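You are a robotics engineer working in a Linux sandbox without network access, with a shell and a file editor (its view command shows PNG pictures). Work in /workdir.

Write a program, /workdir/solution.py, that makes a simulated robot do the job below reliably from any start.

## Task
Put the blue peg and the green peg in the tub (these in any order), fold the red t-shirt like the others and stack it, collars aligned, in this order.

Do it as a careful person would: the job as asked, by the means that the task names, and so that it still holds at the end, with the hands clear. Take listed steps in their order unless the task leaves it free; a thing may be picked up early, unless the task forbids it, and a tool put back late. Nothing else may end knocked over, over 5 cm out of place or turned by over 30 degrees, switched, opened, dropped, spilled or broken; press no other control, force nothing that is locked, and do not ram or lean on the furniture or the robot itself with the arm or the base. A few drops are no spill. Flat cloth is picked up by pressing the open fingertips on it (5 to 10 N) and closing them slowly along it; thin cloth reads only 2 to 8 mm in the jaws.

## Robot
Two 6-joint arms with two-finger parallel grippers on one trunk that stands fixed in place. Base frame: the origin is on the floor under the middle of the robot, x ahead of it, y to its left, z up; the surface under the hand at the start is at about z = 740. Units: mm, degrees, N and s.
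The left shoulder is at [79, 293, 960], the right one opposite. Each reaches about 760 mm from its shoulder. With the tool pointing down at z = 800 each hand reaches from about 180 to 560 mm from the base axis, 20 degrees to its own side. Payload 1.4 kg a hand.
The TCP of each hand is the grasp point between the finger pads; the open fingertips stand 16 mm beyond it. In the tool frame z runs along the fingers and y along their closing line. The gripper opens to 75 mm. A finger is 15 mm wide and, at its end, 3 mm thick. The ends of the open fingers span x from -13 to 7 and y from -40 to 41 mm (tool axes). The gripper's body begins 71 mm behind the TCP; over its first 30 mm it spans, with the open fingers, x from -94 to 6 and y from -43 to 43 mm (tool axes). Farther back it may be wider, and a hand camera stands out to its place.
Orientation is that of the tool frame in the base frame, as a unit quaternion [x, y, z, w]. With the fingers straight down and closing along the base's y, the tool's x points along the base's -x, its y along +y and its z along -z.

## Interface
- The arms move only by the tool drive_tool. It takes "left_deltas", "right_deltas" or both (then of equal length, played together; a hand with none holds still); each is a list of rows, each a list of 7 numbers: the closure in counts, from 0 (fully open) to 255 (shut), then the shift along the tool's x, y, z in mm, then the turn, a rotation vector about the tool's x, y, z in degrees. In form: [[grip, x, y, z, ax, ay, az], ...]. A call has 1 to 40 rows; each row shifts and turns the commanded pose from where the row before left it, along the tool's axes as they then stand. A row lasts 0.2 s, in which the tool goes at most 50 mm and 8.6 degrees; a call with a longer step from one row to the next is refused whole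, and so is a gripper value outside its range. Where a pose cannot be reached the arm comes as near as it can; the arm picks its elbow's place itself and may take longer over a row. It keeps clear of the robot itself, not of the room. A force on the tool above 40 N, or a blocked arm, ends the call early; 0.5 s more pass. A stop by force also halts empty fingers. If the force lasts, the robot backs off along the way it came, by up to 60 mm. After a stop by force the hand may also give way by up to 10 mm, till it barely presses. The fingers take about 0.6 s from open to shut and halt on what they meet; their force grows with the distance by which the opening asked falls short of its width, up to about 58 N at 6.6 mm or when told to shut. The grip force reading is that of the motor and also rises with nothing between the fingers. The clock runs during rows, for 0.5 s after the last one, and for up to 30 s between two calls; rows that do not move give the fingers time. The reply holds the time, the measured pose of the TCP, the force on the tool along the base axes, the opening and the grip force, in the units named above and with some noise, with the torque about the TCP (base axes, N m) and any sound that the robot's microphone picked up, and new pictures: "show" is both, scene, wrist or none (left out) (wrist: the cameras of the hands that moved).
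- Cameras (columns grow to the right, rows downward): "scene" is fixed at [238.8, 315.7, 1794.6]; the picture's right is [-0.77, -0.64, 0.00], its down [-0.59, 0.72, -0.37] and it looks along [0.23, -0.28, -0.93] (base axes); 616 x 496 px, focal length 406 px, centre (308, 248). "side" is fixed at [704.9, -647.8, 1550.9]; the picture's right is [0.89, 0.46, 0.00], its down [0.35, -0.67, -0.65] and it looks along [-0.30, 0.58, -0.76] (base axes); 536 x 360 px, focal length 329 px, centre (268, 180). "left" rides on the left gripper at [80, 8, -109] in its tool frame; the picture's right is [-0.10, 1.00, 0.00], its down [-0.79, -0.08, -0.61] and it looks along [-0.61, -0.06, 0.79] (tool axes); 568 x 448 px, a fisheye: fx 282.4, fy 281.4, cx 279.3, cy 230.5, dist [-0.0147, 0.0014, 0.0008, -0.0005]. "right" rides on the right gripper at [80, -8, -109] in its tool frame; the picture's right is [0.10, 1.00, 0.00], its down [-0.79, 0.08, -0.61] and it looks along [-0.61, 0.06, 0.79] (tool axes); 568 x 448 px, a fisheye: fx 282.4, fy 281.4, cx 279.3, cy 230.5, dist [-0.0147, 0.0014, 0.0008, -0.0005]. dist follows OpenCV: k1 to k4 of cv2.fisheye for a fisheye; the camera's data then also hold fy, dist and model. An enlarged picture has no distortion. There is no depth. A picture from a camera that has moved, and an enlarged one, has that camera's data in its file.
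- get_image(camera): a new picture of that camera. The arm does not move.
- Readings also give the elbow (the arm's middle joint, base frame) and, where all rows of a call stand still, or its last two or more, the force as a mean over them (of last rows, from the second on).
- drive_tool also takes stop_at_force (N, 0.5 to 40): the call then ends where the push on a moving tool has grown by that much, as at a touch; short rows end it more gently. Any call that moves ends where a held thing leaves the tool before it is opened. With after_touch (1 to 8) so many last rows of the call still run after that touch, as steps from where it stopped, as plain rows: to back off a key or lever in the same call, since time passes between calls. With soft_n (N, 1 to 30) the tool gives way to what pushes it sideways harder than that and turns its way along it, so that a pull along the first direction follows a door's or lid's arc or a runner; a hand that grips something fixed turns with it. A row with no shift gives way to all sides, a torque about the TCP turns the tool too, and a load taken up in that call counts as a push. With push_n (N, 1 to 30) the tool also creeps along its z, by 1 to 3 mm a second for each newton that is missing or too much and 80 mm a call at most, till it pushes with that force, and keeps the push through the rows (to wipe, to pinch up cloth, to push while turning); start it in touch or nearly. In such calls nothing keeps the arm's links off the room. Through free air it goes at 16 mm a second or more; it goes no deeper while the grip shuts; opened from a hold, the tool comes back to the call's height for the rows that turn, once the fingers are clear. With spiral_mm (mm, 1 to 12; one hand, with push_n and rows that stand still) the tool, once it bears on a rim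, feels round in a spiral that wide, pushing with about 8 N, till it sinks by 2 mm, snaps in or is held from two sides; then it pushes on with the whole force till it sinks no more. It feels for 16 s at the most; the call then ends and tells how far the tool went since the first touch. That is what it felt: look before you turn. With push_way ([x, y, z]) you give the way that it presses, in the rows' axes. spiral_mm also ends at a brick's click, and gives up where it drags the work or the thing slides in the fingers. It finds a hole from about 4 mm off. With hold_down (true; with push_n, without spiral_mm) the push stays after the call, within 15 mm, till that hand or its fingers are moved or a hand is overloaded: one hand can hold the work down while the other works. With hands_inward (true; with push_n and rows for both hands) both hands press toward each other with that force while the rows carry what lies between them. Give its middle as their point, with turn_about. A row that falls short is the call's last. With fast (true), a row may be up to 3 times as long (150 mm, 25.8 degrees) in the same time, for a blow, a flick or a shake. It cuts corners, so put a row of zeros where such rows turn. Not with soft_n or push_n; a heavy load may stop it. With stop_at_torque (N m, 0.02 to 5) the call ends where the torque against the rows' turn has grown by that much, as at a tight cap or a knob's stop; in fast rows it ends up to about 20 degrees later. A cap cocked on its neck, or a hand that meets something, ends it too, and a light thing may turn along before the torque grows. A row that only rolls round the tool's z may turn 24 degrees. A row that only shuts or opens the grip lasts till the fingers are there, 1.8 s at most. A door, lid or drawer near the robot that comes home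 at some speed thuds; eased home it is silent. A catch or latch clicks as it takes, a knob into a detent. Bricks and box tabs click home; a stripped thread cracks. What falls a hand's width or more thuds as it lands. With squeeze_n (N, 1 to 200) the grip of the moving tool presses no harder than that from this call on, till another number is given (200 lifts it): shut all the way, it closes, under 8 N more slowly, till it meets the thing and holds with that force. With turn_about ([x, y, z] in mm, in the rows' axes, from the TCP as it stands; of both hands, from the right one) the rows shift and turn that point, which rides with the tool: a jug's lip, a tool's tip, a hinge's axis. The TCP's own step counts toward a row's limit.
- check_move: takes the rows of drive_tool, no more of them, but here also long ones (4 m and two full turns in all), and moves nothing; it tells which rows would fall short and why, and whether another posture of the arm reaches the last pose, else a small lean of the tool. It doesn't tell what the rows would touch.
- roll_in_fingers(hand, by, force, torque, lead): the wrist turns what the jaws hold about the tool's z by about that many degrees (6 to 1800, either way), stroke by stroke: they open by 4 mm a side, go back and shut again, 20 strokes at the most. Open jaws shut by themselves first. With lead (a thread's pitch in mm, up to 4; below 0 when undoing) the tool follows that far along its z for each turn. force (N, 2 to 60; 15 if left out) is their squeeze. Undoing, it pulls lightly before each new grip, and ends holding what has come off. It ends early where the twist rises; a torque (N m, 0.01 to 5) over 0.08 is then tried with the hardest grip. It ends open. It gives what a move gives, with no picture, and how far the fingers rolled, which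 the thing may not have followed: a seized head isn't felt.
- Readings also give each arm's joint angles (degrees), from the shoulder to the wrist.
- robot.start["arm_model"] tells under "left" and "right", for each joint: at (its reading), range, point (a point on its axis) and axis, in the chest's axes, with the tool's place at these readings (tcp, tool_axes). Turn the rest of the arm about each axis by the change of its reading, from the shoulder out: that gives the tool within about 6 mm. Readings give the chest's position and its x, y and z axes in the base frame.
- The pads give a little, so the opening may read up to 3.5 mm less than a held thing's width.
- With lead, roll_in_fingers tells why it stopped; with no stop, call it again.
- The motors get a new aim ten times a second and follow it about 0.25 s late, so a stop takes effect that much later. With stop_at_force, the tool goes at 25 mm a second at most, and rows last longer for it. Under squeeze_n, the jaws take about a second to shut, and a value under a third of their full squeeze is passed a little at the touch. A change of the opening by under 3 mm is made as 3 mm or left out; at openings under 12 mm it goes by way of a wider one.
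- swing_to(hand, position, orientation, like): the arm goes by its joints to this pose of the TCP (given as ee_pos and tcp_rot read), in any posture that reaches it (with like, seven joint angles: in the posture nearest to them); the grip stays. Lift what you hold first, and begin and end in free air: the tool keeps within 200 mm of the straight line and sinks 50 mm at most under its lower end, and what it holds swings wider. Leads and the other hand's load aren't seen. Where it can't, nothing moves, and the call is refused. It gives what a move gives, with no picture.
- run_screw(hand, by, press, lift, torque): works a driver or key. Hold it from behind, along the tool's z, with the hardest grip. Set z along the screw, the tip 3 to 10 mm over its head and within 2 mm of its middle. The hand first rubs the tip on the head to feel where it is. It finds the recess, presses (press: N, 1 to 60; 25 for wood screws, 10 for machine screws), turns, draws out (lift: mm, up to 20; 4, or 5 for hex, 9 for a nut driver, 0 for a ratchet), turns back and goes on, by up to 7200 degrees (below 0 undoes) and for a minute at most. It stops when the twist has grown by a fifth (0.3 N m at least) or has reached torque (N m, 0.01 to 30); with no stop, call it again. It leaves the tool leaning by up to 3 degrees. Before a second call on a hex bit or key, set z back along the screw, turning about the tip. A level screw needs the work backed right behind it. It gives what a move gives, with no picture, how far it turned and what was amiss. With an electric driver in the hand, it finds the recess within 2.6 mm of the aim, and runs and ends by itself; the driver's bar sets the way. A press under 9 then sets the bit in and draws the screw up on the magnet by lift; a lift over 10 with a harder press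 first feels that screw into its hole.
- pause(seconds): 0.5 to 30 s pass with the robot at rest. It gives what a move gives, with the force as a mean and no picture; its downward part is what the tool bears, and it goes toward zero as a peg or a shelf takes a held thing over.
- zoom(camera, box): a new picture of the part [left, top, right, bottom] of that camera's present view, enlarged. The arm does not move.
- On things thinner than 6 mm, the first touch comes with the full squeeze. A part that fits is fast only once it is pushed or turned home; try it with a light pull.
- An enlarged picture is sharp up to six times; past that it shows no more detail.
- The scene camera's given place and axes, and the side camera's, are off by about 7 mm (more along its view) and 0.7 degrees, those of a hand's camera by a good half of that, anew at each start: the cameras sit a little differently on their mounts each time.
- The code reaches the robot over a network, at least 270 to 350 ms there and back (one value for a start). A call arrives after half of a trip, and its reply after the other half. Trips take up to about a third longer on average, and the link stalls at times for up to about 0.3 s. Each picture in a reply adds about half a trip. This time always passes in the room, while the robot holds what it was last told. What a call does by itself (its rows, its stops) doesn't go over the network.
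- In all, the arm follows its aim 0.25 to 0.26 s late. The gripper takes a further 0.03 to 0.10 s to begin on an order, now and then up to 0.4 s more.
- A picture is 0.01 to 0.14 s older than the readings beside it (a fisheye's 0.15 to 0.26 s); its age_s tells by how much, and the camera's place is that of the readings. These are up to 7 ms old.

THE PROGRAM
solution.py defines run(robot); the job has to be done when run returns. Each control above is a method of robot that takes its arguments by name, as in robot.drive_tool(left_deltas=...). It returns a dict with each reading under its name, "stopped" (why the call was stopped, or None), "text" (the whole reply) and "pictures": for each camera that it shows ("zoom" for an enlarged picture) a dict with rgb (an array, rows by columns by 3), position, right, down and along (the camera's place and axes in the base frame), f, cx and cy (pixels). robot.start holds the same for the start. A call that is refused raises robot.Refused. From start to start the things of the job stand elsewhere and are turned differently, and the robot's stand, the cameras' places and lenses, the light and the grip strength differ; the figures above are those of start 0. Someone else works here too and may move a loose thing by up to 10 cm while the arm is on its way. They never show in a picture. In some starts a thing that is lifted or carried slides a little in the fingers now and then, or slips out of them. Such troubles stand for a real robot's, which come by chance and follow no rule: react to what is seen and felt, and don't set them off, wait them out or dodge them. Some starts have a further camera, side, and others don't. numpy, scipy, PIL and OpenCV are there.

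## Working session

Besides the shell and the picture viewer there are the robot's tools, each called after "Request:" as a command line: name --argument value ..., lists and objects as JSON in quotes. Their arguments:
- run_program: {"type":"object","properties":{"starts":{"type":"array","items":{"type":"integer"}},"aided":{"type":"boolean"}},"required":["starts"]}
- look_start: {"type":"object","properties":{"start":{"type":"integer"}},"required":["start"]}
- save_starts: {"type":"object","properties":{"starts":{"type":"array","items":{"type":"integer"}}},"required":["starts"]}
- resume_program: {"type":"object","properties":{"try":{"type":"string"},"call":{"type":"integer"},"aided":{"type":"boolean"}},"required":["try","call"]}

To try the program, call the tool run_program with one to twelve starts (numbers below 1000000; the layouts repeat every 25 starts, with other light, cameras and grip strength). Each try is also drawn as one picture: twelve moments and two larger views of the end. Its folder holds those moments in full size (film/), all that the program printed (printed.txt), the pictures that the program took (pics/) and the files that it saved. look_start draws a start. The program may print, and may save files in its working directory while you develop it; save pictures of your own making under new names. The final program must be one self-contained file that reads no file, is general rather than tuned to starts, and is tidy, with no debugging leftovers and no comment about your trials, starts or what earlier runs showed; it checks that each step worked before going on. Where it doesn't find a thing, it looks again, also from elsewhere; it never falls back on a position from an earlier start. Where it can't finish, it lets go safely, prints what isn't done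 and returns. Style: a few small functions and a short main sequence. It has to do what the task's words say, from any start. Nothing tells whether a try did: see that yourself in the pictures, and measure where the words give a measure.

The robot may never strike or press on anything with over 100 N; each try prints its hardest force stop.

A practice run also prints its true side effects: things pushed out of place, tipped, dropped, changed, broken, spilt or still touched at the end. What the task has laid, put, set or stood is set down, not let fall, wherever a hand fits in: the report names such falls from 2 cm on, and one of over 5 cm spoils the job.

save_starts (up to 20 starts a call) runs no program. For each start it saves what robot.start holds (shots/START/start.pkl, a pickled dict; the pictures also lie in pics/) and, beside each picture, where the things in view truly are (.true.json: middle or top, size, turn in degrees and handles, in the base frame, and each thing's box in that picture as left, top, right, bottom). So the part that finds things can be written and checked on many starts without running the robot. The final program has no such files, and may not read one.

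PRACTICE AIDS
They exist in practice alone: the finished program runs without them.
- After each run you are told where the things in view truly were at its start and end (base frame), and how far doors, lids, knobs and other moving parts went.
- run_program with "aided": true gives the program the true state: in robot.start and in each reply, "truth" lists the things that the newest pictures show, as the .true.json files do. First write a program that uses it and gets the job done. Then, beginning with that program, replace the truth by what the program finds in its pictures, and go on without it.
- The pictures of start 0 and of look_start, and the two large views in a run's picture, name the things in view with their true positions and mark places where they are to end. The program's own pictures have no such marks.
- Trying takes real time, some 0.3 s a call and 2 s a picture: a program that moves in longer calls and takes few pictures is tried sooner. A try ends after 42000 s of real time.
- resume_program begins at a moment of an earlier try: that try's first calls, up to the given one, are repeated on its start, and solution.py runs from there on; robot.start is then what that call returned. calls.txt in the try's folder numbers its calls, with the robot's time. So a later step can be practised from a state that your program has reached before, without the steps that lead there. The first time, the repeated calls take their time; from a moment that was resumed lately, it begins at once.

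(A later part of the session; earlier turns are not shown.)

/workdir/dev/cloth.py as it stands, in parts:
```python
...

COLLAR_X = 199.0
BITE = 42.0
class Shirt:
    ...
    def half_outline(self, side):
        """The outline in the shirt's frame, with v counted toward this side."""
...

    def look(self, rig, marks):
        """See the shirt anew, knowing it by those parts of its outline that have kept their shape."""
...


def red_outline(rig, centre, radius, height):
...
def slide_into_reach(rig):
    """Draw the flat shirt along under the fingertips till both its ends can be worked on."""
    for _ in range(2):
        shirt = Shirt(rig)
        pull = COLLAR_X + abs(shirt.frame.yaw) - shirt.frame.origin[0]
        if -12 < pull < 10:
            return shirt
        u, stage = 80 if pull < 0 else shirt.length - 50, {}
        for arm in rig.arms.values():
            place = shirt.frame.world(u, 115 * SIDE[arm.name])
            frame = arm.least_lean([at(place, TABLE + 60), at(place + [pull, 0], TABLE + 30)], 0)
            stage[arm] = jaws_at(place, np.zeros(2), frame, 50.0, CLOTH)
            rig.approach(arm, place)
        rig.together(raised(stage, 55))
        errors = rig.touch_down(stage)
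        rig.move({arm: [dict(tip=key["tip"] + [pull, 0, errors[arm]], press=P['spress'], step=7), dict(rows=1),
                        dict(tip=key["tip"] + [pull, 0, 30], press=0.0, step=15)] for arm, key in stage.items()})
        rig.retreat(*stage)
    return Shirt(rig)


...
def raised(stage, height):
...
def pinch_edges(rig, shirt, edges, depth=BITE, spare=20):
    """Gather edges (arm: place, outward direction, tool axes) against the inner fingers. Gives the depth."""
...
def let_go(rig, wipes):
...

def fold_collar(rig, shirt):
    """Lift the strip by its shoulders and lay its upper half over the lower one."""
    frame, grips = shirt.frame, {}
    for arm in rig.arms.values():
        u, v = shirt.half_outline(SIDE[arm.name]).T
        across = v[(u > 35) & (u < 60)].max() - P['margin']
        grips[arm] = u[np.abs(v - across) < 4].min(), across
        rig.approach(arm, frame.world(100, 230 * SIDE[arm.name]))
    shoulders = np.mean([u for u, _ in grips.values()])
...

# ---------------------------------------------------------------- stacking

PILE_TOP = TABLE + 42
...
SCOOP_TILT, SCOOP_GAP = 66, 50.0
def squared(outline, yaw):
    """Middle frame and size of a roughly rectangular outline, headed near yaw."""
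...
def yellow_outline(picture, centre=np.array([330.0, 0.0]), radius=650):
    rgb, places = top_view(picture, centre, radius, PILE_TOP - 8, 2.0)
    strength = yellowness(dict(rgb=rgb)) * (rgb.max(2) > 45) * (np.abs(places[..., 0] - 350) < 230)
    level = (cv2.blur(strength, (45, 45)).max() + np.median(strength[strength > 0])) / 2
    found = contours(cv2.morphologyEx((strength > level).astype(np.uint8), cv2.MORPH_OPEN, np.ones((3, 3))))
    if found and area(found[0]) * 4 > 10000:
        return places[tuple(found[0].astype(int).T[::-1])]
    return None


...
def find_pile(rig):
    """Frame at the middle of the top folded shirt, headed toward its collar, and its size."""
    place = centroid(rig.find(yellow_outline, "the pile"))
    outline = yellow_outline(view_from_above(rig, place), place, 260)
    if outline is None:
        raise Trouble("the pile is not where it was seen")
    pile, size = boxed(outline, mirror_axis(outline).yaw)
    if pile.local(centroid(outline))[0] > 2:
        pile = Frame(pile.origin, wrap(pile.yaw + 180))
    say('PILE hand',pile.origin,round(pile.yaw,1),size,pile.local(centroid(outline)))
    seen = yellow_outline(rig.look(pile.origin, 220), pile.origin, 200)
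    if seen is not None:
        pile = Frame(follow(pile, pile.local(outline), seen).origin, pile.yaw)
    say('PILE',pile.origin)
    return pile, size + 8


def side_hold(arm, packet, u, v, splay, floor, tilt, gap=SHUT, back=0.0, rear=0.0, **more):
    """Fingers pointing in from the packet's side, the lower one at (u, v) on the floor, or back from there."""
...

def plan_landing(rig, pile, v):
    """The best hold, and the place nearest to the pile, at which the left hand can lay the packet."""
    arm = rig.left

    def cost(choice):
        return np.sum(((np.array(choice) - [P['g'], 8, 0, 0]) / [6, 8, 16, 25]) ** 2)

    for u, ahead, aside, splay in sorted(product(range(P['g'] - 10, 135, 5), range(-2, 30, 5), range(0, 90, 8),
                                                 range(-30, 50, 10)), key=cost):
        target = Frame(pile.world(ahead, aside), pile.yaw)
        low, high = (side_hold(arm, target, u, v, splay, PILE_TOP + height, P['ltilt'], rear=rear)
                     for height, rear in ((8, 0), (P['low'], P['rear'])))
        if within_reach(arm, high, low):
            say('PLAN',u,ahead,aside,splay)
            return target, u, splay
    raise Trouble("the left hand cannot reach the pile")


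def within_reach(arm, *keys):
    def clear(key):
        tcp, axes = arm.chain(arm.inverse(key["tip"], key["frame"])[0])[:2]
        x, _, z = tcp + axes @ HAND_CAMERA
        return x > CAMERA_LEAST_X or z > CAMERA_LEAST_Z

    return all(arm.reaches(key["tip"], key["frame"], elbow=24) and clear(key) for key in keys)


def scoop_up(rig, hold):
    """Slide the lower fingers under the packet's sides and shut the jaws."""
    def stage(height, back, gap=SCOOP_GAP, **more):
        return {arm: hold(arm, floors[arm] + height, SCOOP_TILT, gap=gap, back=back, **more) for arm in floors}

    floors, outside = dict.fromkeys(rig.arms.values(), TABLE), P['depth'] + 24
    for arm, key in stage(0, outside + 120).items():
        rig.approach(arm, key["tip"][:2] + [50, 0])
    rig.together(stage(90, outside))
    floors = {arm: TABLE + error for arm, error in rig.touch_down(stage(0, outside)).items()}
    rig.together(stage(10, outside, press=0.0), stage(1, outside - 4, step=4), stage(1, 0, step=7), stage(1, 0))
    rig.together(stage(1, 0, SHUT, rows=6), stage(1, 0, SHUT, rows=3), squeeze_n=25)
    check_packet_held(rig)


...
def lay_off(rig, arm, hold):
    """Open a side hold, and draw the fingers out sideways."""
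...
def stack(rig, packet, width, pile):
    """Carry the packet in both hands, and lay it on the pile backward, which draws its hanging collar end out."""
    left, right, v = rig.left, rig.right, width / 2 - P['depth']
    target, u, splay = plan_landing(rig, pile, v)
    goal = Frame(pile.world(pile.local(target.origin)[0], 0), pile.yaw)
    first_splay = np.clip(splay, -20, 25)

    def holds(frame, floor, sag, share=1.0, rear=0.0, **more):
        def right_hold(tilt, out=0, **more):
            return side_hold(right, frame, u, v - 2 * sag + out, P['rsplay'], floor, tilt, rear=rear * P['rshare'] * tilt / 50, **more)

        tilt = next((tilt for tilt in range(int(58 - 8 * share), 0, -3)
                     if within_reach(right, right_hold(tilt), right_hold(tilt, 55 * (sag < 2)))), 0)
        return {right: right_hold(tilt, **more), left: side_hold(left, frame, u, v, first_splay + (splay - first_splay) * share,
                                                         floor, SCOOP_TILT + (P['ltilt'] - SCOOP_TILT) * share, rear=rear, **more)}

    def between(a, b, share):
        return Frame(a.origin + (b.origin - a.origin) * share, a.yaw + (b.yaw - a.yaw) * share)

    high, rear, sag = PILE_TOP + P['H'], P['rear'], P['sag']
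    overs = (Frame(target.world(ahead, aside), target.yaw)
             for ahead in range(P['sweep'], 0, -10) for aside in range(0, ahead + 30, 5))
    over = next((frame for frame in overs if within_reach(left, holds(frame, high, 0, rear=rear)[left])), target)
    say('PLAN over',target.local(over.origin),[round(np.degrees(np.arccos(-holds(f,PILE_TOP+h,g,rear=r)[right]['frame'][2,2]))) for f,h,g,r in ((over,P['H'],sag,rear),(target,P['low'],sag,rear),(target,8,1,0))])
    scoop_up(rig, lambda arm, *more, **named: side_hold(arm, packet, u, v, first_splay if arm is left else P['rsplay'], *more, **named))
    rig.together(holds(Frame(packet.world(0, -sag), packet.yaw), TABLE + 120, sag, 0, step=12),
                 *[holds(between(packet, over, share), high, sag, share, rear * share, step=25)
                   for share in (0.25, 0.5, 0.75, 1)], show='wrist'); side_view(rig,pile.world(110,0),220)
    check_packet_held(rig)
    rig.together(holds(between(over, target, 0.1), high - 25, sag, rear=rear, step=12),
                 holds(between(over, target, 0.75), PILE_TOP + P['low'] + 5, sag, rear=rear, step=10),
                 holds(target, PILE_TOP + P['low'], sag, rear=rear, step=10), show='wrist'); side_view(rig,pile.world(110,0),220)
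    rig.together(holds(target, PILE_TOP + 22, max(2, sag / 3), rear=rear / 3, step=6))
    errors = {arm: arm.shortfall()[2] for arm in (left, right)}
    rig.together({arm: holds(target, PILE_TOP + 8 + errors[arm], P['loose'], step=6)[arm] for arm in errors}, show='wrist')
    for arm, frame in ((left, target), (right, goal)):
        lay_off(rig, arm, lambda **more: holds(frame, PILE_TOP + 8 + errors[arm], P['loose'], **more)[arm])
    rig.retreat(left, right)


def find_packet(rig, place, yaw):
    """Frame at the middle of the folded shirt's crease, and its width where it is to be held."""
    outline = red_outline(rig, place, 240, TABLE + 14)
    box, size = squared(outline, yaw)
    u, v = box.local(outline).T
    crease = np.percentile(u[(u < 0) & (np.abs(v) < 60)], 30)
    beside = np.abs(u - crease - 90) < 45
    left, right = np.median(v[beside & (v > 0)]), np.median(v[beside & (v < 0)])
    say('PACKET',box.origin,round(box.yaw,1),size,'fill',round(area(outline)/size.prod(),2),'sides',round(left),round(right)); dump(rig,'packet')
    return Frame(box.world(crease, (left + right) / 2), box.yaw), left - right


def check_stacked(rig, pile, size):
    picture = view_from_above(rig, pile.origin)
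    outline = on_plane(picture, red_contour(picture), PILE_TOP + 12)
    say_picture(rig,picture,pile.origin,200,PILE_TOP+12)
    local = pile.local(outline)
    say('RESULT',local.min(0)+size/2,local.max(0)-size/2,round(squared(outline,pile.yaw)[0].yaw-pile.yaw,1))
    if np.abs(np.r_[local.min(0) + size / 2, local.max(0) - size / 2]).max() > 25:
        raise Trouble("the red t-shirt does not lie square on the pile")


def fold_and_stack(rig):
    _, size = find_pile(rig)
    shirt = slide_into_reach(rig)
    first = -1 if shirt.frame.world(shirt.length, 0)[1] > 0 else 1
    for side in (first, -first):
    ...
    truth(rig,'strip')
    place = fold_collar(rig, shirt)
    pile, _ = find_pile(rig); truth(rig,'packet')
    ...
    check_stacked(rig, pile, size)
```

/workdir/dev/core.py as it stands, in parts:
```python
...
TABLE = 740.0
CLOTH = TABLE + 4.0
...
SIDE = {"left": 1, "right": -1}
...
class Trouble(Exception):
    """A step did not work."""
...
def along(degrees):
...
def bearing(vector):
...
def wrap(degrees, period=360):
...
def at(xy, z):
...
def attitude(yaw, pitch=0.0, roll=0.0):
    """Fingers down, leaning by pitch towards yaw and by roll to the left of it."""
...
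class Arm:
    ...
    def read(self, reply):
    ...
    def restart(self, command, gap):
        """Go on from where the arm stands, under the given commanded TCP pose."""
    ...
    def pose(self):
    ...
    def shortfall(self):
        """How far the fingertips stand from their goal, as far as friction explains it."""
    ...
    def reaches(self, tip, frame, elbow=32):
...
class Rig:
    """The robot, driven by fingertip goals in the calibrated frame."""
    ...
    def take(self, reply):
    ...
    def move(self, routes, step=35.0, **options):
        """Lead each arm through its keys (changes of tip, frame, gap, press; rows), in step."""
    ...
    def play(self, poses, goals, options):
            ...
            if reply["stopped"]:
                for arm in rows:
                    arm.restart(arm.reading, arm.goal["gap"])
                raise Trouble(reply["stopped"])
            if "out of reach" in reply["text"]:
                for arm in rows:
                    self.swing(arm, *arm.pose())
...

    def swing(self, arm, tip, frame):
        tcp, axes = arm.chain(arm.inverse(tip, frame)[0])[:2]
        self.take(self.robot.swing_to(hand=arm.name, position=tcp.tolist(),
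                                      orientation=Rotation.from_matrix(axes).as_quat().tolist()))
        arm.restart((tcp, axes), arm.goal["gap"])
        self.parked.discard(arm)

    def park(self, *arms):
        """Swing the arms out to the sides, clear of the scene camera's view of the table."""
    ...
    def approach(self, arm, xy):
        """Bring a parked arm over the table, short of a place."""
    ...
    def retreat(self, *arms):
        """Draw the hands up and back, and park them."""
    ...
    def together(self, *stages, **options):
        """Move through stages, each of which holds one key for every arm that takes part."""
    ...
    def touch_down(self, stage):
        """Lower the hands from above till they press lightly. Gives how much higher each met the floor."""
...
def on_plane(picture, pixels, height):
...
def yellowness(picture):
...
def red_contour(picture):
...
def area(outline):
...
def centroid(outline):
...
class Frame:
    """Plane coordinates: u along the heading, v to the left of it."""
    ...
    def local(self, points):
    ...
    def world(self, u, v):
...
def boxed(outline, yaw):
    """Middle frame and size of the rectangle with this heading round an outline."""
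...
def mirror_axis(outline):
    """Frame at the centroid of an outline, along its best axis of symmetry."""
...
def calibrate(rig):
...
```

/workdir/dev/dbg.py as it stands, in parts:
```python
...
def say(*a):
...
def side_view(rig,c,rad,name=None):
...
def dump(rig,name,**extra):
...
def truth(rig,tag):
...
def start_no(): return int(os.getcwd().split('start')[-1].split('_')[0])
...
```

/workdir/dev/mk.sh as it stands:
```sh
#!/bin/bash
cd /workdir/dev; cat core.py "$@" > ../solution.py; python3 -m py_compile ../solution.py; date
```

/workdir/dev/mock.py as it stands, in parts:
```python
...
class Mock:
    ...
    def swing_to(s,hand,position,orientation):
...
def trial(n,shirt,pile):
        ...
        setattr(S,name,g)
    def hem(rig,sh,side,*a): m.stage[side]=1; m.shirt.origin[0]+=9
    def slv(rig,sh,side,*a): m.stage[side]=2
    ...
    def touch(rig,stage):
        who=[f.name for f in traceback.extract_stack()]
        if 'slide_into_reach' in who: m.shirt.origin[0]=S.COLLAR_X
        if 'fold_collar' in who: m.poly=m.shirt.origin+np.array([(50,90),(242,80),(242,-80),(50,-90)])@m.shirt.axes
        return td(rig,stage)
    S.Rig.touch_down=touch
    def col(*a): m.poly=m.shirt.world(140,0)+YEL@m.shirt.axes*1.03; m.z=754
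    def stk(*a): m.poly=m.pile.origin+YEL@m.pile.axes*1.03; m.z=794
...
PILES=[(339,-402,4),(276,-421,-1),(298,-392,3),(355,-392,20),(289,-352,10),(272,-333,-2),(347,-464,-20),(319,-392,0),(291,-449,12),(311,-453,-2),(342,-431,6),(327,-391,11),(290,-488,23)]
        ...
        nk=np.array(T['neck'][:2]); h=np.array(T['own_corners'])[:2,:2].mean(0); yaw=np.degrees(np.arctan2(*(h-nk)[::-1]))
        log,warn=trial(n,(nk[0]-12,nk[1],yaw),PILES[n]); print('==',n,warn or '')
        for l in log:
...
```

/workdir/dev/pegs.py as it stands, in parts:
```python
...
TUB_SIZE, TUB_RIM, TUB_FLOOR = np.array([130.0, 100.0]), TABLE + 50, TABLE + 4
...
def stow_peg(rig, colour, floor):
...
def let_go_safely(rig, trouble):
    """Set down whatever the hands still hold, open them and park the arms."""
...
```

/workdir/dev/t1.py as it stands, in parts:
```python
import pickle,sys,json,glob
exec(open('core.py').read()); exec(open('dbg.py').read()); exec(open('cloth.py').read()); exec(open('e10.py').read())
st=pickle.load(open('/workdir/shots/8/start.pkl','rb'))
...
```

View /workdir/m0.png

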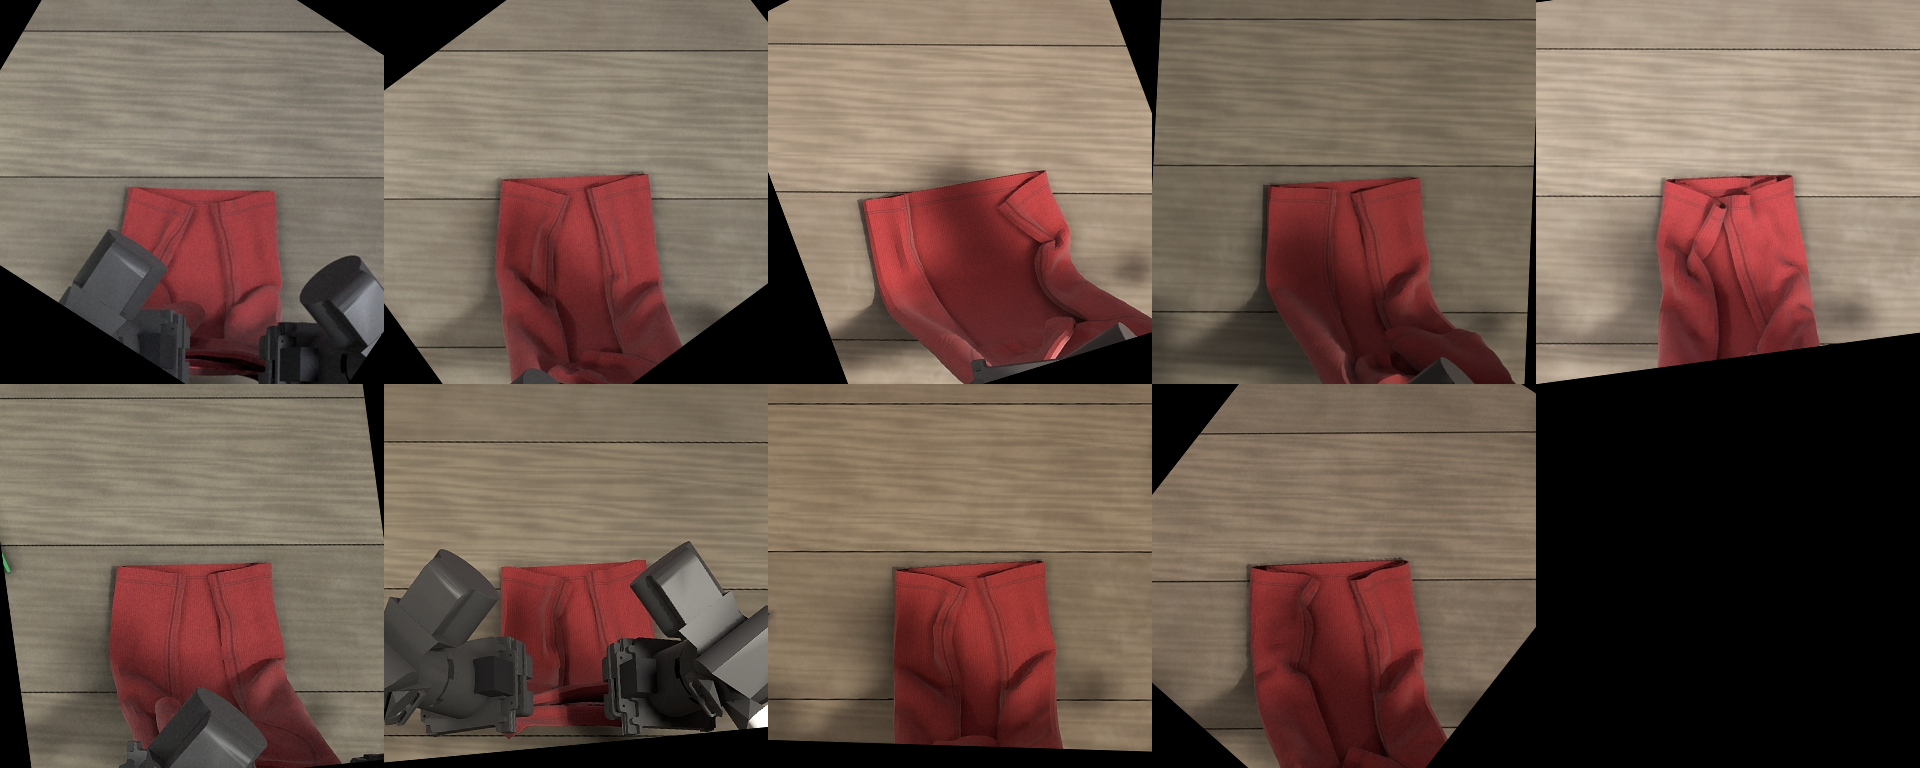

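```bash
cd /workdir/dev; cp cloth.py cloth_v4.py; cp core.py core_v4.py; python3 - <<'EOF'
import re
s=open('cloth.py').read()
def rep(a,b):
    global s
    assert s.count(a)==1,(s.count(a),a); s=s.replace(a,b)
def between(a,b,new):
    global s
    i,j=s.index(a),s.index(b); s=s[:i]+new+s[j:]
rep("COLLAR_X = 199.0","COLLAR_X = 207.0")
rep("""        if -12 < pull < 10:
            return shirt
""","""        if -12 < pull < 4:
            return shirt
        pull += 8 * np.sign(pull)
""")
between("def fold_collar(","# ---------------------------------------------------------------- stacking",'''def shoulder_axes(arm, frame, pitch, roll=0.0, toe=0.0):
    return attitude(frame.yaw - (90 + toe) * SIDE[arm.name], pitch, roll * SIDE[arm.name])


def shoulder_hold(frame, grips, u, height, pitch, roll=0.0):
    return {arm: dict(tip=at(frame.world(*(grip + [u, P['spread'] * SIDE[arm.name]])), TABLE + height),
                      frame=shoulder_axes(arm, frame, pitch, roll), step=25) for arm, grip in grips.items()}


def grip_shoulders(rig, shirt):
    """Pinch both shoulders of the strip. Gives a frame midway between the grips, and their places in it."""
    for margin, depth in ((P['margin'], P['cbite']), (12, 41), (9, 46)):
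        edges = {}
        for arm in rig.arms.values():
            u, v = shirt.half_outline(SIDE[arm.name]).T
            across = v[(u > 35) & (u < 60)].max() - margin
            edges[arm] = np.array([u[np.abs(v - across) < 4].min(), across * SIDE[arm.name]])
            rig.approach(arm, shirt.frame.world(100, 230 * SIDE[arm.name]))
        say('shoulders',np.array(list(edges.values())).ravel())
        u, v = np.mean(list(edges.values()), axis=0)
        frame, grips = Frame(shirt.frame.world(u, v), shirt.frame.yaw), {arm: edges[arm] - [u, v] for arm in edges}
        try:
            rig.together(shoulder_hold(frame, grips, 45, 100, 24))
            bite = pinch_edges(rig, shirt, {arm: (frame.world(*grip), -along(frame.yaw - P['toe'] * SIDE[arm.name]),
                                                  shoulder_axes(arm, frame, 24, toe=P['toe'])) for arm, grip in grips.items()}, depth, 14)
            return Frame(frame.world(bite, 0), frame.yaw), grips, shirt.length - u - bite
        except Trouble as trouble:
            let_go_safely(rig, trouble)
            shirt.look(rig, shirt.frame.local(shirt.outline)[::2])
    raise Trouble("the shoulders of the red t-shirt would not be pinched")


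def find_hem(rig, frame, expected):
    """The middle of the strip's hem in this frame, unless the hands hide it."""
    picture = rig.look(frame.world(expected, 0), 200)
    u, v = frame.local(on_plane(picture, red_contour(picture), CLOTH)).T
    end = np.max(u[np.abs(v) < 50], initial=0)
    v = v[np.abs(u - end) < 25]
    say('hem seen',round(end),round(expected),len(v) and (round(v.min()),round(v.max())))
    if abs(end - expected) > 30:
        return np.array([expected, 0.0])
    return np.array([end, (v.min() + v.max()) / 2 if np.ptp(v) > 145 else 0.0])


def fold_collar(rig, shirt):
    """Lift the strip by its shoulders and lay its upper half over the lower one."""
    frame, grips, hanging = grip_shoulders(rig, shirt)
    rig.together(shoulder_hold(frame, grips, 0, 60, 24), shoulder_hold(frame, grips, -10, P['h'], 30))
    hem, half = find_hem(rig, frame, hanging - 0.66 * P['h']), shirt.length / 2
    crease = Frame(frame.world(hem[0] - half, 0), frame.yaw + bearing([half, hem[1]]))
    radius, way = hanging - half + P['over'], []
    for angle in np.linspace(0.2, np.pi / 2, 7):
        slack = 1 - P['slack'] * np.sin(2 * angle)
        way.append(shoulder_hold(crease, grips, slack * radius * np.sin(angle), 30 + slack * (radius - 22) * np.cos(angle),
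                                 30 - 4 * angle, P['croll'] * angle / 1.57))
    rig.together(*way)
    let_go(rig, dict.fromkeys(grips, np.zeros(3)))
    return Frame(crease.world(half / 2, 0), crease.yaw)


''')
rep("""    strength = yellowness(dict(rgb=rgb)) * (rgb.max(2) > 45) * (np.abs(places[..., 0] - 350) < 230)
""","""    glare = np.maximum(0, rgb[..., 0] / 500 - 0.4)
    strength = (yellowness(dict(rgb=rgb)) + glare) * (rgb.max(2) > 45) * (np.abs(places[..., 0] - 350) < 230)
""")
rep("""    pile, size = boxed(outline, mirror_axis(outline).yaw)
    if pile.local(centroid(outline))[0] > 2:
        pile = Frame(pile.origin, wrap(pile.yaw + 180))
    say('PILE hand',pile.origin,round(pile.yaw,1),size,pile.local(centroid(outline)))
""","""    pile, size = max((squared(outline, yaw) for yaw in (0, 90)), key=lambda box: box[1][0])
    u, v = pile.local(outline).T
    if (np.abs(v) + u).max() > (np.abs(v) - u).max() + 4:
        pile = Frame(pile.origin, wrap(pile.yaw + 180))
    say('PILE hand',pile.origin,round(pile.yaw,1),size,round(mirror_axis(outline).yaw,1),round((np.abs(v) + u).max() - (np.abs(v) - u).max()))
""")
between("def plan_landing(","def within_reach(",'''def plan_landing(rig, pile, v):
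    """Where the left hand holds the packet, where it lets go, and where the right hand then draws it."""
    arm = rig.left

    def cost(choice):
        return np.sum(((np.array(choice) - [P['g'], 0, 0, 0]) / [8, 6, 22, 30]) ** 2)

    for u, ahead, aside, splay in sorted(product(range(P['g'], 110, 5), range(0, 30, 5), range(0, 110, 8),
                                                 range(-40, 50, 5)), key=cost):
        goal = Frame(pile.world(ahead, 0), pile.yaw)
        target = Frame(goal.world(aside * (115 - u) / 70, aside), pile.yaw)
        low, high = (side_hold(arm, target, u, v, splay, PILE_TOP + height, P['ltilt'], rear=rear)
                     for height, rear in ((8, 0), (P['low'], P['rear'])))
        if within_reach(arm, low, high):
            say('PLAN',u,ahead,aside,splay)
            return u, splay, target, goal
    raise Trouble("the left hand cannot reach the pile")


''')
rep("""    target, u, splay = plan_landing(rig, pile, v)
    goal = Frame(pile.world(pile.local(target.origin)[0], 0), pile.yaw)
""","""    u, splay, target, goal = plan_landing(rig, pile, v)
""")
rep("""             for ahead in range(P['sweep'], 0, -10) for aside in range(0, ahead + 30, 5))""",
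    """             for ahead in range(int(P['sweep'] - u - pile.local(target.origin)[0]), 0, -10) for aside in range(0, ahead + 30, 5))""")
rep("""    high, rear, sag = PILE_TOP + P['H'], P['rear'], P['sag']""","""    high, rear, sag = PILE_TOP + P['H'] - u, P['rear'], P['sag']""")
rep("((over,P['H'],sag,rear)","((over,P['H']-u,sag,rear)")
rep("packet.yaw), TABLE + 120, sag","packet.yaw), high - 45, sag")
between("    rig.together(holds(target, PILE_TOP + 22,","    rig.retreat(left, right)",'''    rig.together(holds(target, PILE_TOP + 22, P['loose'], rear=rear / 3, step=6), show='wrist')
    for arm, frame in ((left, target), (right, goal)):
        rig.move({arm: [holds(frame, PILE_TOP + 20, P['loose'], step=6)[arm]]})
        floor = PILE_TOP + 8 + arm.shortfall()[2]
        lay_off(rig, arm, lambda **more: holds(frame, floor, P['loose'], **more)[arm])
''')
between("def find_packet(","def check_stacked(",'''def find_packet(rig, expected):
    """Frame at the middle of the folded shirt's crease, its length, and its width where it is to be held."""
    outline = red_outline(rig, expected.origin, 240, TABLE + 14)
    box, size = squared(outline, expected.yaw)
    u, v = box.local(outline).T
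    crease = np.percentile(u[(u < 0) & (np.abs(v) < 60)], 30)
    beside = np.abs(u - crease - 80) < 45
    left, right = np.median(v[beside & (v > 0)]), np.median(v[beside & (v < 0)])
    say('PACKET',box.origin,round(box.yaw,1),size,'fill',round(area(outline)/size.prod(),2),'sides',round(left),round(right)); dump(rig,'packet')
    return Frame(box.world(crease, (left + right) / 2), box.yaw), u.max() - crease, left - right


''')
s=s[:s.index("    place = fold_collar(rig, shirt)")]+'''    folded = fold_collar(rig, shirt)
    pile, _ = find_pile(rig); truth(rig,'packet')
    packet, length, width = find_packet(rig, folded)
    stack(rig, packet, width, Frame(pile.world(P['ahead'] - length / 2, P['side']), pile.yaw))
    P['pile']=pile
    check_stacked(rig, pile, size)
'''
open('cloth.py','w').write(s)
s=open('core.py').read()
rep("""                for arm in rows:
                    self.swing(arm, *arm.pose())
""","""                for arm in rows:
                    arm.restart(arm.reading, arm.goal["gap"])
                    with suppress(Trouble):
                        self.swing(arm, *arm.pose())
""")
rep("""        self.take(self.robot.swing_to(hand=arm.name, position=tcp.tolist(),
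                                      orientation=Rotation.from_matrix(axes).as_quat().tolist()))
""","""        try:
            self.take(self.robot.swing_to(hand=arm.name, position=tcp.tolist(),
                                          orientation=Rotation.from_matrix(axes).as_quat().tolist()))
        except self.robot.Refused as refusal:
            raise Trouble(str(refusal)) from refusal
""")
open('core.py','w').write(s)
EOF
cat > e17.py <<'EOF'

P=dict(spress=3.,back=50,more=-3,wipe=45,wdir=90,wrise=8,rise=55,short1=8,short2=-6,margin=15,spread=6,h=275,over=38,croll=-10,toe=10,
       depth=37,ltilt=74,H=230,low=35,sag=10,sweep=180,loose=1,side=-5,g=70,rear=25,rshare=.6,rsplay=-25,share=0.3,sbite=42,swipe=55,cbite=34,slack=0.05,ahead=3)
VARIANTS={0:dict(),
 1:dict(sag=6,rear=15,spread=3),
 2:dict(g=60,rear=20,sbite=46),
 3:dict(g=80,slack=0),
 4:dict(sag=6,low=45,spread=3,sbite=46),
 5:dict(g=60,sag=4,rear=10,slack=0),
 6:dict(rear=15,sweep=160),
 7:dict(sag=4,spread=3,slack=0),
 8:dict(sbite=46),
 10:dict(g=60,sag=6,rear=15,H=210),
 11:dict(g=80,sag=6,spread=9),
 12:dict()}
def pat(rig,pile):
    arm=rig.right; rig.approach(arm,pile.origin)
    for u in (-85,-35):
        for v in (42,-42):
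            key=dict(tip=at(pile.world(u,v),PILE_TOP+12),frame=attitude(pile.yaw),gap=56.,press=0.)
            if key['tip'][0]<180: continue
            rig.together(raised({arm:key},60)); rig.touch_down({arm:key}); rig.together(raised({arm:dict(key,step=12)},60))
    rig.retreat(arm)
def experiment(robot):
    rig=Rig(robot); P.update(VARIANTS[start_no()%25]); say(VARIANTS[start_no()%25])
    say('fit',calibrate(rig)); dump(rig,'cal'); truth(rig,'start')
    try:
        stow_peg(rig,'blue',TUB_FLOOR); stow_peg(rig,'green',TUB_FLOOR+12)
    except Trouble as t: say('PEGFAIL',t)
    try: fold_and_stack(rig)
    finally:
        side_view(rig,[320,-410],220); truth(rig,'final')
        if 'pile' in P: pat(rig,P['pile']); side_view(rig,[320,-410],220); truth(rig,'final')
EOF
sed -i 's/m.shirt.origin\[0\]=S.COLLAR_X/m.shirt.origin[0]=S.COLLAR_X+abs(m.shirt.yaw)/; s/(50,90),(242,80),(242,-80),(50,-90)/(50,90),(262,85),(262,-85),(50,-90)/' mock.py
./mk.sh dbg.py pegs.py cloth.py e17.py; time python3 mock.py 'PLAN|FAILED|hem |PILE hand'
```

```text
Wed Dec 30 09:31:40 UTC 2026
== 0 {"right camera ['stack', 'scoop_up']", "right camera ['scoop_up', 'touch_down']"}
   PILE hand [ 338.9 -402.3] 4.2 [222.4 184.1] 4.0 -10
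   hem right [ 0.3 -0.  -0.9] [ 0.5  0.1 -0.9]
   hem left [ 0.3 -0.  -0.9] [ 0.5 -0.1 -0.9]
   hem seen 217 215 (-86, 86)
   PILE hand [ 338.9 -402.3] 4.2 [222.4 184.1] 4.0 -10
   PLAN 70 0 0 0
   PLAN over [110.  15.] [11, 52, 50]
== 1 
   PILE hand [ 276.4 -420.8] -1.6 [223.5 184.4] -0.6 -12
   hem left [ 0.3  0.  -0.9] [ 0.5 -0.1 -0.8]
   hem right [ 0.4  0.  -0.9] [ 0.5  0.1 -0.9]
   hem seen 216 215 (-86, 85)
   PILE hand [ 276.4 -420.8] -1.6 [223.5 184.4] -0.6 -12
   PLAN 70 0 0 -15
   PLAN over [110.  80.] [48, 51, 35]
== 2 
   PILE hand [ 298.3 -391.8] 3.0 [222.6 183.4] 3.2 -12
   hem right [ 0.4  0.1 -0.9] [ 0.5  0.2 -0.9]
   hem left [ 0.3  0.  -1. ] [ 0.5 -0.  -0.9]
   hem seen 217 215 (-86, 85)
   PILE hand [ 298.3 -391.8] 3.0 [222.6 183.4] 3.2 -12
   PLAN 60 0 0 -15
   PLAN over [120.  40.] [30, 51, 35]
== 3 
   PILE hand [ 355.2 -391.6] 19.8 [223.1 184.7] 20.0 -12
   hem left [ 0.3  0.  -0.9] [ 0.5 -0.1 -0.9]
   hem right [ 0.4  0.  -0.9] [ 0.5  0.1 -0.9]
   hem seen 217 215 (-85, 86)
   PILE hand [ 355.2 -391.6] 19.8 [223.1 184.7] 20.0 -12
   PLAN 80 0 0 0
   PLAN over [100.  -0.] [5, 39, 38]
trouble: the red t-shirt is not where it was seen
trouble: the red t-shirt is not where it was seen
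trouble: the red t-shirt is not where it was seen
trouble: the red t-shirt is not where it was seen
trouble: the red t-shirt is not where it was seen
trouble: the red t-shirt is not where it was seen
== 4 
   PILE hand [ 289.3 -352.5] 10.1 [222.4 184.8] 10.0 -10
   hem left [ 0.8  0.1 -0.6] [ 0.7  0.2 -0.6]
   hem left [ 0.8  0.1 -0.6] [ 0.7  0.2 -0.6]
   hem left [ 0.8  0.1 -0.6] [ 0.7  0.2 -0.6]
   hem left [ 0.8  0.1 -0.6] [ 0.7  0.2 -0.6]
   hem left [ 0.8  0.1 -0.6] [ 0.7  0.2 -0.6]
   hem left [ 0.8  0.1 -0.6] [ 0.7  0.2 -0.6]
   FAILED Traceback (most recent call last):
  File "/workdir/dev/mock.py", line 76, in trial
    try: S.fold_and_stack(rig)
         ~~~~~~~~~~~~~~~~^^^^^
  File "/workdir/solution.py", line 1231, in fold_and_stack
    fold_side(rig, shirt, side, size[1] / 2)
    ~~~~~~~~~^^^^^^^^^^^^^^^^^^^^^^^^^^^^^^^
  File "/workdir/solution.py", line 986, in fold_side
    raise Trouble("a side of the red t-shirt is not folded in")
sol.Trouble: a side of the red t-shirt is not folded in

== 5 
   PILE hand [ 272.4 -333.4] -1.7 [222.  182.9] -2.0 -11
   hem left [ 0.7  0.  -0.7] [ 0.7  0.2 -0.7]
   hem left [ 0.2  0.  -1. ] [ 0.4 -0.  -0.9]
   hem seen 216 215 (-86, 86)
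   FAILED ge[arm] for stage in stages] for arm in stages[0]}, **options)
           ~~~~~~~~~^^^^^^^^^^^^^^^^^^^^^^^^^^^^^^^^^^^^^^^^^^^^^^^^^^^^^^^^^^^^^^^^^^^^^^^^^
  File "/workdir/solution.py", line 210, in move
    poses = {arm: arm.commands(goals[arm]) for arm in routes}
                  ~~~~~~~~~~~~^^^^^^^^^^^^
  File "/workdir/solution.py", line 164, in commands
    raise Trouble(f"the {self.name} hand cannot reach {goal['tip'].round()}")
sol.Trouble: the right hand cannot reach [483.  19. 813.]

== 6 {"left camera ['stack', 'scoop_up']", "right camera ['stack', 'scoop_up']", "left camera ['scoop_up', 'touch_down']", "right camera ['scoop_up', 'touch_down']"}
   PILE hand [ 347.2 -464.5] -19.9 [223.3 184.7] -20.0 -11
   hem right [ 0.4  0.  -0.9] [ 0.5  0.1 -0.8]
   hem left [ 0.3  0.  -0.9] [ 0.5 -0.1 -0.9]
   hem seen 216 216 (-86, 86)
   PILE hand [ 347.2 -464.5] -19.9 [223.3 184.7] -20.0 -11
   PLAN 70 0 0 30
   PLAN over [70. 95.] [51, 51, 35]
== 7 
   PILE hand [ 318.8 -392.2] 0.1 [222.1 184. ] 0.0 -10
   hem right [ 0.4  0.  -0.9] [ 0.6  0.1 -0.8]
   hem left [ 0.3  0.  -1. ] [ 0.4 -0.1 -0.9]
   hem seen 216 215 (-86, 85)
   PILE hand [ 318.8 -392.2] 0.1 [222.1 184. ] 0.0 -10
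   PLAN 70 0 0 0
   PLAN over [110.  10.] [18, 52, 35]
== 8 
   PILE hand [ 291.1 -449.8] 12.1 [221.7 185.2] 12.2 -11
   hem right [ 0.4  0.  -0.9] [ 0.5  0.1 -0.9]
   hem left [ 0.3  0.  -0.9] [ 0.5 -0.1 -0.9]
   hem seen 217 215 (-86, 85)
   PILE hand [ 291.1 -449.8] 12.1 [221.7 185.2] 12.2 -11
   PLAN 75 0 24 -20
   PLAN over [91. 25.] [18, 46, 35]
== 9 {"right camera ['stack', 'scoop_up']", "right camera ['scoop_up', 'touch_down']"}
   PILE hand [ 311.3 -453.5] -1.7 [222.4 183. ] -2.0 -12
   hem right [ 0.3 -0.  -0.9] [ 0.5  0.1 -0.9]
   hem left [ 0.4 -0.  -0.9] [ 0.5 -0.1 -0.9]
   hem seen 217 216 (-86, 85)
   PILE hand [ 311.3 -453.5] -1.7 [222.4 183. ] -2.0 -12
   PLAN 70 0 8 0
   PLAN over [104.  70.] [24, 49, 35]
== 10 
   PILE hand [ 341.8 -429.9] 5.2 [222.7 184. ] 6.0 -10
   hem right [ 0.4  0.1 -0.9] [ 0.5  0.2 -0.8]
   hem left [ 0.3  0.  -1. ] [ 0.5 -0.  -0.9]
   hem seen 216 215 (-86, 86)
   PILE hand [ 341.8 -429.9] 5.2 [222.7 184. ] 6.0 -10
   PLAN 60 0 0 0
   PLAN over [120.  35.] [14, 48, 44]
== 11 
   PILE hand [ 327.4 -390.8] 11.1 [222.9 184.8] 11.2 -11
   hem right [ 0.4  0.  -0.9] [ 0.6  0.1 -0.8]
   hem left [ 0.3  0.  -1. ] [ 0.5 -0.1 -0.9]
   hem seen 216 215 (-86, 86)
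   PILE hand [ 327.4 -390.8] 11.1 [222.9 184.8] 11.2 -11
   PLAN 80 0 0 -5
   PLAN over [100.   0.] [11, 49, 47]
== 12 
   PILE hand [ 290.4 -487.7] 23.0 [222.6 183.8] 22.8 -11
   hem left [ 0.4  0.  -0.9] [ 0.6 -0.1 -0.8]
   hem right [ 0.3  0.  -1. ] [ 0.4  0.1 -0.9]
   hem seen 217 215 (-86, 85)
   PILE hand [ 290.4 -487.7] 23.0 [222.6 183.8] 22.8 -11
   PLAN 80 10 56 -30
   PLAN over [62. -0.] [15, 39, 35]
real	0m45.707s
user	0m45.542s
sys	0m0.453s
```

```bash
cd /workdir/dev; python3 - <<'EOF'
s=open('cloth.py').read()
def rep(a,b):
    global s
    assert s.count(a)==1,(s.count(a),a); s=s.replace(a,b)
def between(a,b,new):
    global s
    i,j=s.index(a),s.index(b); s=s[:i]+new+s[j:]
rep("COLLAR_X = 207.0","COLLAR_X, SHOULDER_LEAST_X = 207.0, 227.0")
rep("""        pull = COLLAR_X + abs(shirt.frame.yaw) - shirt.frame.origin[0]
        if -12 < pull < 4:
            return shirt
        pull += 8 * np.sign(pull)
""","""        off_centre = np.clip(abs(shirt.frame.world(shirt.length, 0)[1]) - 55, 0, 45)
        pull = COLLAR_X + abs(shirt.frame.yaw) - off_centre / 3 - shirt.frame.origin[0]
        if off_centre / 6 - 12 < pull < 4:
            return shirt
        pull += 6 if pull > 0 else -12
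""")
between("def shoulder_hold(","def grip_shoulders(",'''def shoulder_hold(frame, grips, u, height, pitch, roll=0.0):
    stage = {}
    for arm, grip in grips.items():
        tip = at(frame.world(*(grip + [u, P['spread'] * SIDE[arm.name]])), TABLE + height)
        choices = [shoulder_axes(arm, frame, pitch + more, roll) for more in range(0, 22, 3)]
        stage[arm] = dict(tip=tip, frame=next((axes for axes in choices if arm.reaches(tip, axes, elbow=24)), choices[-1]), step=25)
    return stage


''')
rep("""    for margin, depth in ((P['margin'], P['cbite']), (12, 41), (9, 46)):""","""    for margin, more in ((P['margin'], 0), (12, 7), (9, 12)):""")
rep("""        try:
            rig.together(shoulder_hold(frame, grips, 45, 100, 24))""","""        cramped = SHOULDER_LEAST_X - min(frame.world(*grip)[0] for grip in grips.values())
        depth = min(P['cbite'] + more + 2 * max(cramped, 0), 52)
        say('depth',depth)
        try:
            rig.together(shoulder_hold(frame, grips, 45, 100, 24))""")
open('cloth.py','w').write(s)
s=open('mock.py').read()
rep("m.shirt.origin[0]=S.COLLAR_X+abs(m.shirt.yaw)","m.shirt.origin[0]=S.COLLAR_X+abs(m.shirt.yaw)-np.clip(abs(m.shirt.world(445,0)[1])-55,0,45)/3")
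rep("m.shirt.origin[0]+=9","m.shirt.origin[0]+=6")
rep("m.shirt.world(140,0)","m.shirt.world(170,0)")
rep("""        log,warn=trial(n,(nk[0]-12,nk[1],yaw),PILES[n]); print('==',n,warn or '')""","""        sh=eval(os.environ['SH']) if 'SH' in os.environ else (nk[0]-12,nk[1],yaw)
        log,warn=trial(n,sh,eval(os.environ['PI']) if 'PI' in os.environ else PILES[n]); print('==',n,warn or '')""")
open('mock.py','w').write(s)
EOF
sed -i 's/back=50,/back=54,/' e17.py; ./mk.sh dbg.py pegs.py cloth.py e17.py; python3 mock.py 'FAILED|hem [lr]|depth' 0 4 5 6 7 9 12;  for sh in "(200,90,8)" "(200,-90,-6)" "(200,60,5)" "(200,-90,7)"; do echo $sh; SH=$sh python3 mock.py 'FAILED|hem [lr]|depth' 6; done
```

```text
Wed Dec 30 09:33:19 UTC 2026
== 0 
   hem right [ 0.3 -0.  -0.9] [ 0.5  0.1 -0.9]
   hem left [ 0.3 -0.  -1. ] [ 0.4 -0.1 -0.9]
   depth 34
== 4 {"left tip ['grip_shoulders', 'pinch_edges']", "left tip ['pinch_edges', 'touch_down']"}
   hem left [ 0.7  0.1 -0.7] [ 0.7  0.2 -0.7]
   hem left [ 0.1  0.  -1. ] [ 0.3 -0.  -1. ]
   depth 52
== 5 
   hem left [ 0.7  0.1 -0.7] [ 0.6  0.2 -0.7]
   hem left [ 0.2  0.  -1. ] [ 0.3 -0.  -1. ]
   depth 52
== 6 
   hem right [ 0.3  0.  -0.9] [ 0.5  0.1 -0.8]
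   hem left [ 0.3  0.  -1. ] [ 0.4 -0.1 -0.9]
   depth 34
== 7 
   hem right [ 0.4  0.  -0.9] [ 0.6  0.1 -0.8]
   hem left [ 0.2  0.  -1. ] [ 0.4 -0.  -0.9]
   depth 34
== 9 
   hem right [ 0.3 -0.  -0.9] [ 0.5  0.1 -0.9]
   hem left [ 0.3 -0.  -0.9] [ 0.5 -0.1 -0.9]
   depth 34
== 12 
   hem left [ 0.4  0.  -0.9] [ 0.6 -0.1 -0.8]
   hem right [ 0.2  0.  -1. ] [ 0.4  0.1 -0.9]
   depth 36.50967568417195
(200,90,8)
== 6 {"left camera ['scoop_up', 'touch_down']", "left camera ['stack', 'scoop_up']"}
   hem left [ 0.7  0.1 -0.7] [ 0.6  0.2 -0.7]
   hem left [ 0.1  0.  -1. ] [ 0.2 -0.  -1. ]
   depth 52
(200,-90,-6)
== 6 {"right camera ['scoop_up', 'touch_down']", "right camera ['stack', 'scoop_up']"}
   hem right [ 0.7 -0.1 -0.7] [ 0.6 -0.2 -0.7]
   hem right [ 0.1 -0.  -1. ] [ 0.3  0.  -1. ]
   depth 52
(200,60,5)
== 6 {"left camera ['scoop_up', 'touch_down']", "left camera ['stack', 'scoop_up']"}
   hem right [ 0.5  0.  -0.9] [ 0.6  0.2 -0.8]
   hem left [ 0.2  0.  -1. ] [ 0.3 -0.  -0.9]
   depth 52
(200,-90,7)
== 6 
   hem left [ 0.3  0.  -0.9] [ 0.6 -0.  -0.8]
   hem right [ 0.4  0.  -0.9] [ 0.4  0.1 -0.9]
   depth 34
   FAILED ^^^^^^^^^^^^^^^^^^^^^^^^^^^^^^^^^^^^^^^^^^^^^^^^^^^^^^^^^^^^^^^
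               for arm, key in stage.items()})
               ^^^^^^^^^^^^^^^^^^^^^^^^^^^^^^^
  File "/workdir/solution.py", line 210, in move
    poses = {arm: arm.commands(goals[arm]) for arm in routes}
                  ~~~~~~~~~~~~^^^^^^^^^^^^
  File "/workdir/solution.py", line 164, in commands
    raise Trouble(f"the {self.name} hand cannot reach {goal['tip'].round()}")
sol.Trouble: the left hand cannot reach [315.  27. 766.]
```

```bash
cd /workdir/dev; python3 - <<'EOF'
s=open('cloth.py').read()
def rep(a,b):
    global s
    assert s.count(a)==1,(s.count(a),a); s=s.replace(a,b)
rep("def scoop_up(rig, hold):",'''def scoop_splay(arm, packet, u, v, wanted):
    """The direction nearest to the wanted one from which a hand gets under the packet."""
    for splay in sorted(range(-25, 30, 5), key=lambda splay: abs(splay - wanted)):
        if within_reach(arm, *(side_hold(arm, packet, u, v, splay, TABLE + height, SCOOP_TILT, SCOOP_GAP, back)
                               for height, back in ((0, 0), (0, 60), (90, 60)))):
            return splay
    raise Trouble(f"the {arm.name} hand cannot get under the folded t-shirt")


def scoop_up(rig, hold):''')
rep("""    first_splay = np.clip(splay, -20, 25)
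""","""    first = {left: scoop_splay(left, packet, u, v, splay), right: scoop_splay(right, packet, u, v, P['rsplay'])}
    say('PLAN first',*first.values())
""")
rep("v - 2 * sag + out, P['rsplay'], floor","v - 2 * sag + out, first[right] + (P['rsplay'] - first[right]) * share, floor")
rep("first_splay + (splay - first_splay) * share","first[left] + (splay - first[left]) * share")
rep("first_splay if arm is left else P['rsplay']","first[arm]")
open('cloth.py','w').write(s)
EOF
./mk.sh dbg.py pegs.py cloth.py e17.py; python3 mock.py 'FAILED|PLAN f';  for sh in "(200,90,8)" "(200,-90,-6)" "(200,-90,7)"; do echo $sh; SH=$sh python3 mock.py 'FAILED|PLAN' 6 12; done
```

```text
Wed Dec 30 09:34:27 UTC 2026
== 0 
   PLAN first 0 -25
== 1 
   PLAN first -15 -25
== 2 
   PLAN first -15 -25
== 3 
   PLAN first 0 -25
== 4 {"left tip ['pinch_edges', 'touch_down']", "left tip ['grip_shoulders', 'pinch_edges']"}
   PLAN first -20 -25
== 5 
   PLAN first -20 -25
== 6 
   PLAN first 25 -25
== 7 
   PLAN first 0 -25
== 8 
   PLAN first -20 -25
== 9 
   PLAN first 0 -25
== 10 
   PLAN first 0 -25
== 11 
   PLAN first -5 -25
== 12 
   PLAN first -25 -25
(200,90,8)
== 6 
   PLAN 70 0 0 30
   PLAN first 15 -25
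   PLAN over [70. 95.] [51, 51, 35]
== 12 
   PLAN 75 10 56 -30
   PLAN first -20 -25
   PLAN over [63. -0.] [11, 39, 35]
(200,-90,-6)
== 6 
   PLAN 70 0 0 30
   PLAN first 25 -15
   PLAN over [70. 95.] [51, 51, 35]
== 12 
   PLAN 80 10 56 -30
   PLAN first -25 -20
   PLAN over [62. -0.] [15, 39, 35]
(200,-90,7)
== 6 
   PLAN 70 0 0 30
   PLAN first 20 -25
   PLAN over [70. 95.] [51, 51, 35]
== 12 
   PLAN 80 10 56 -30
   PLAN first -25 -25
   PLAN over [62. -0.] [15, 39, 35]
```

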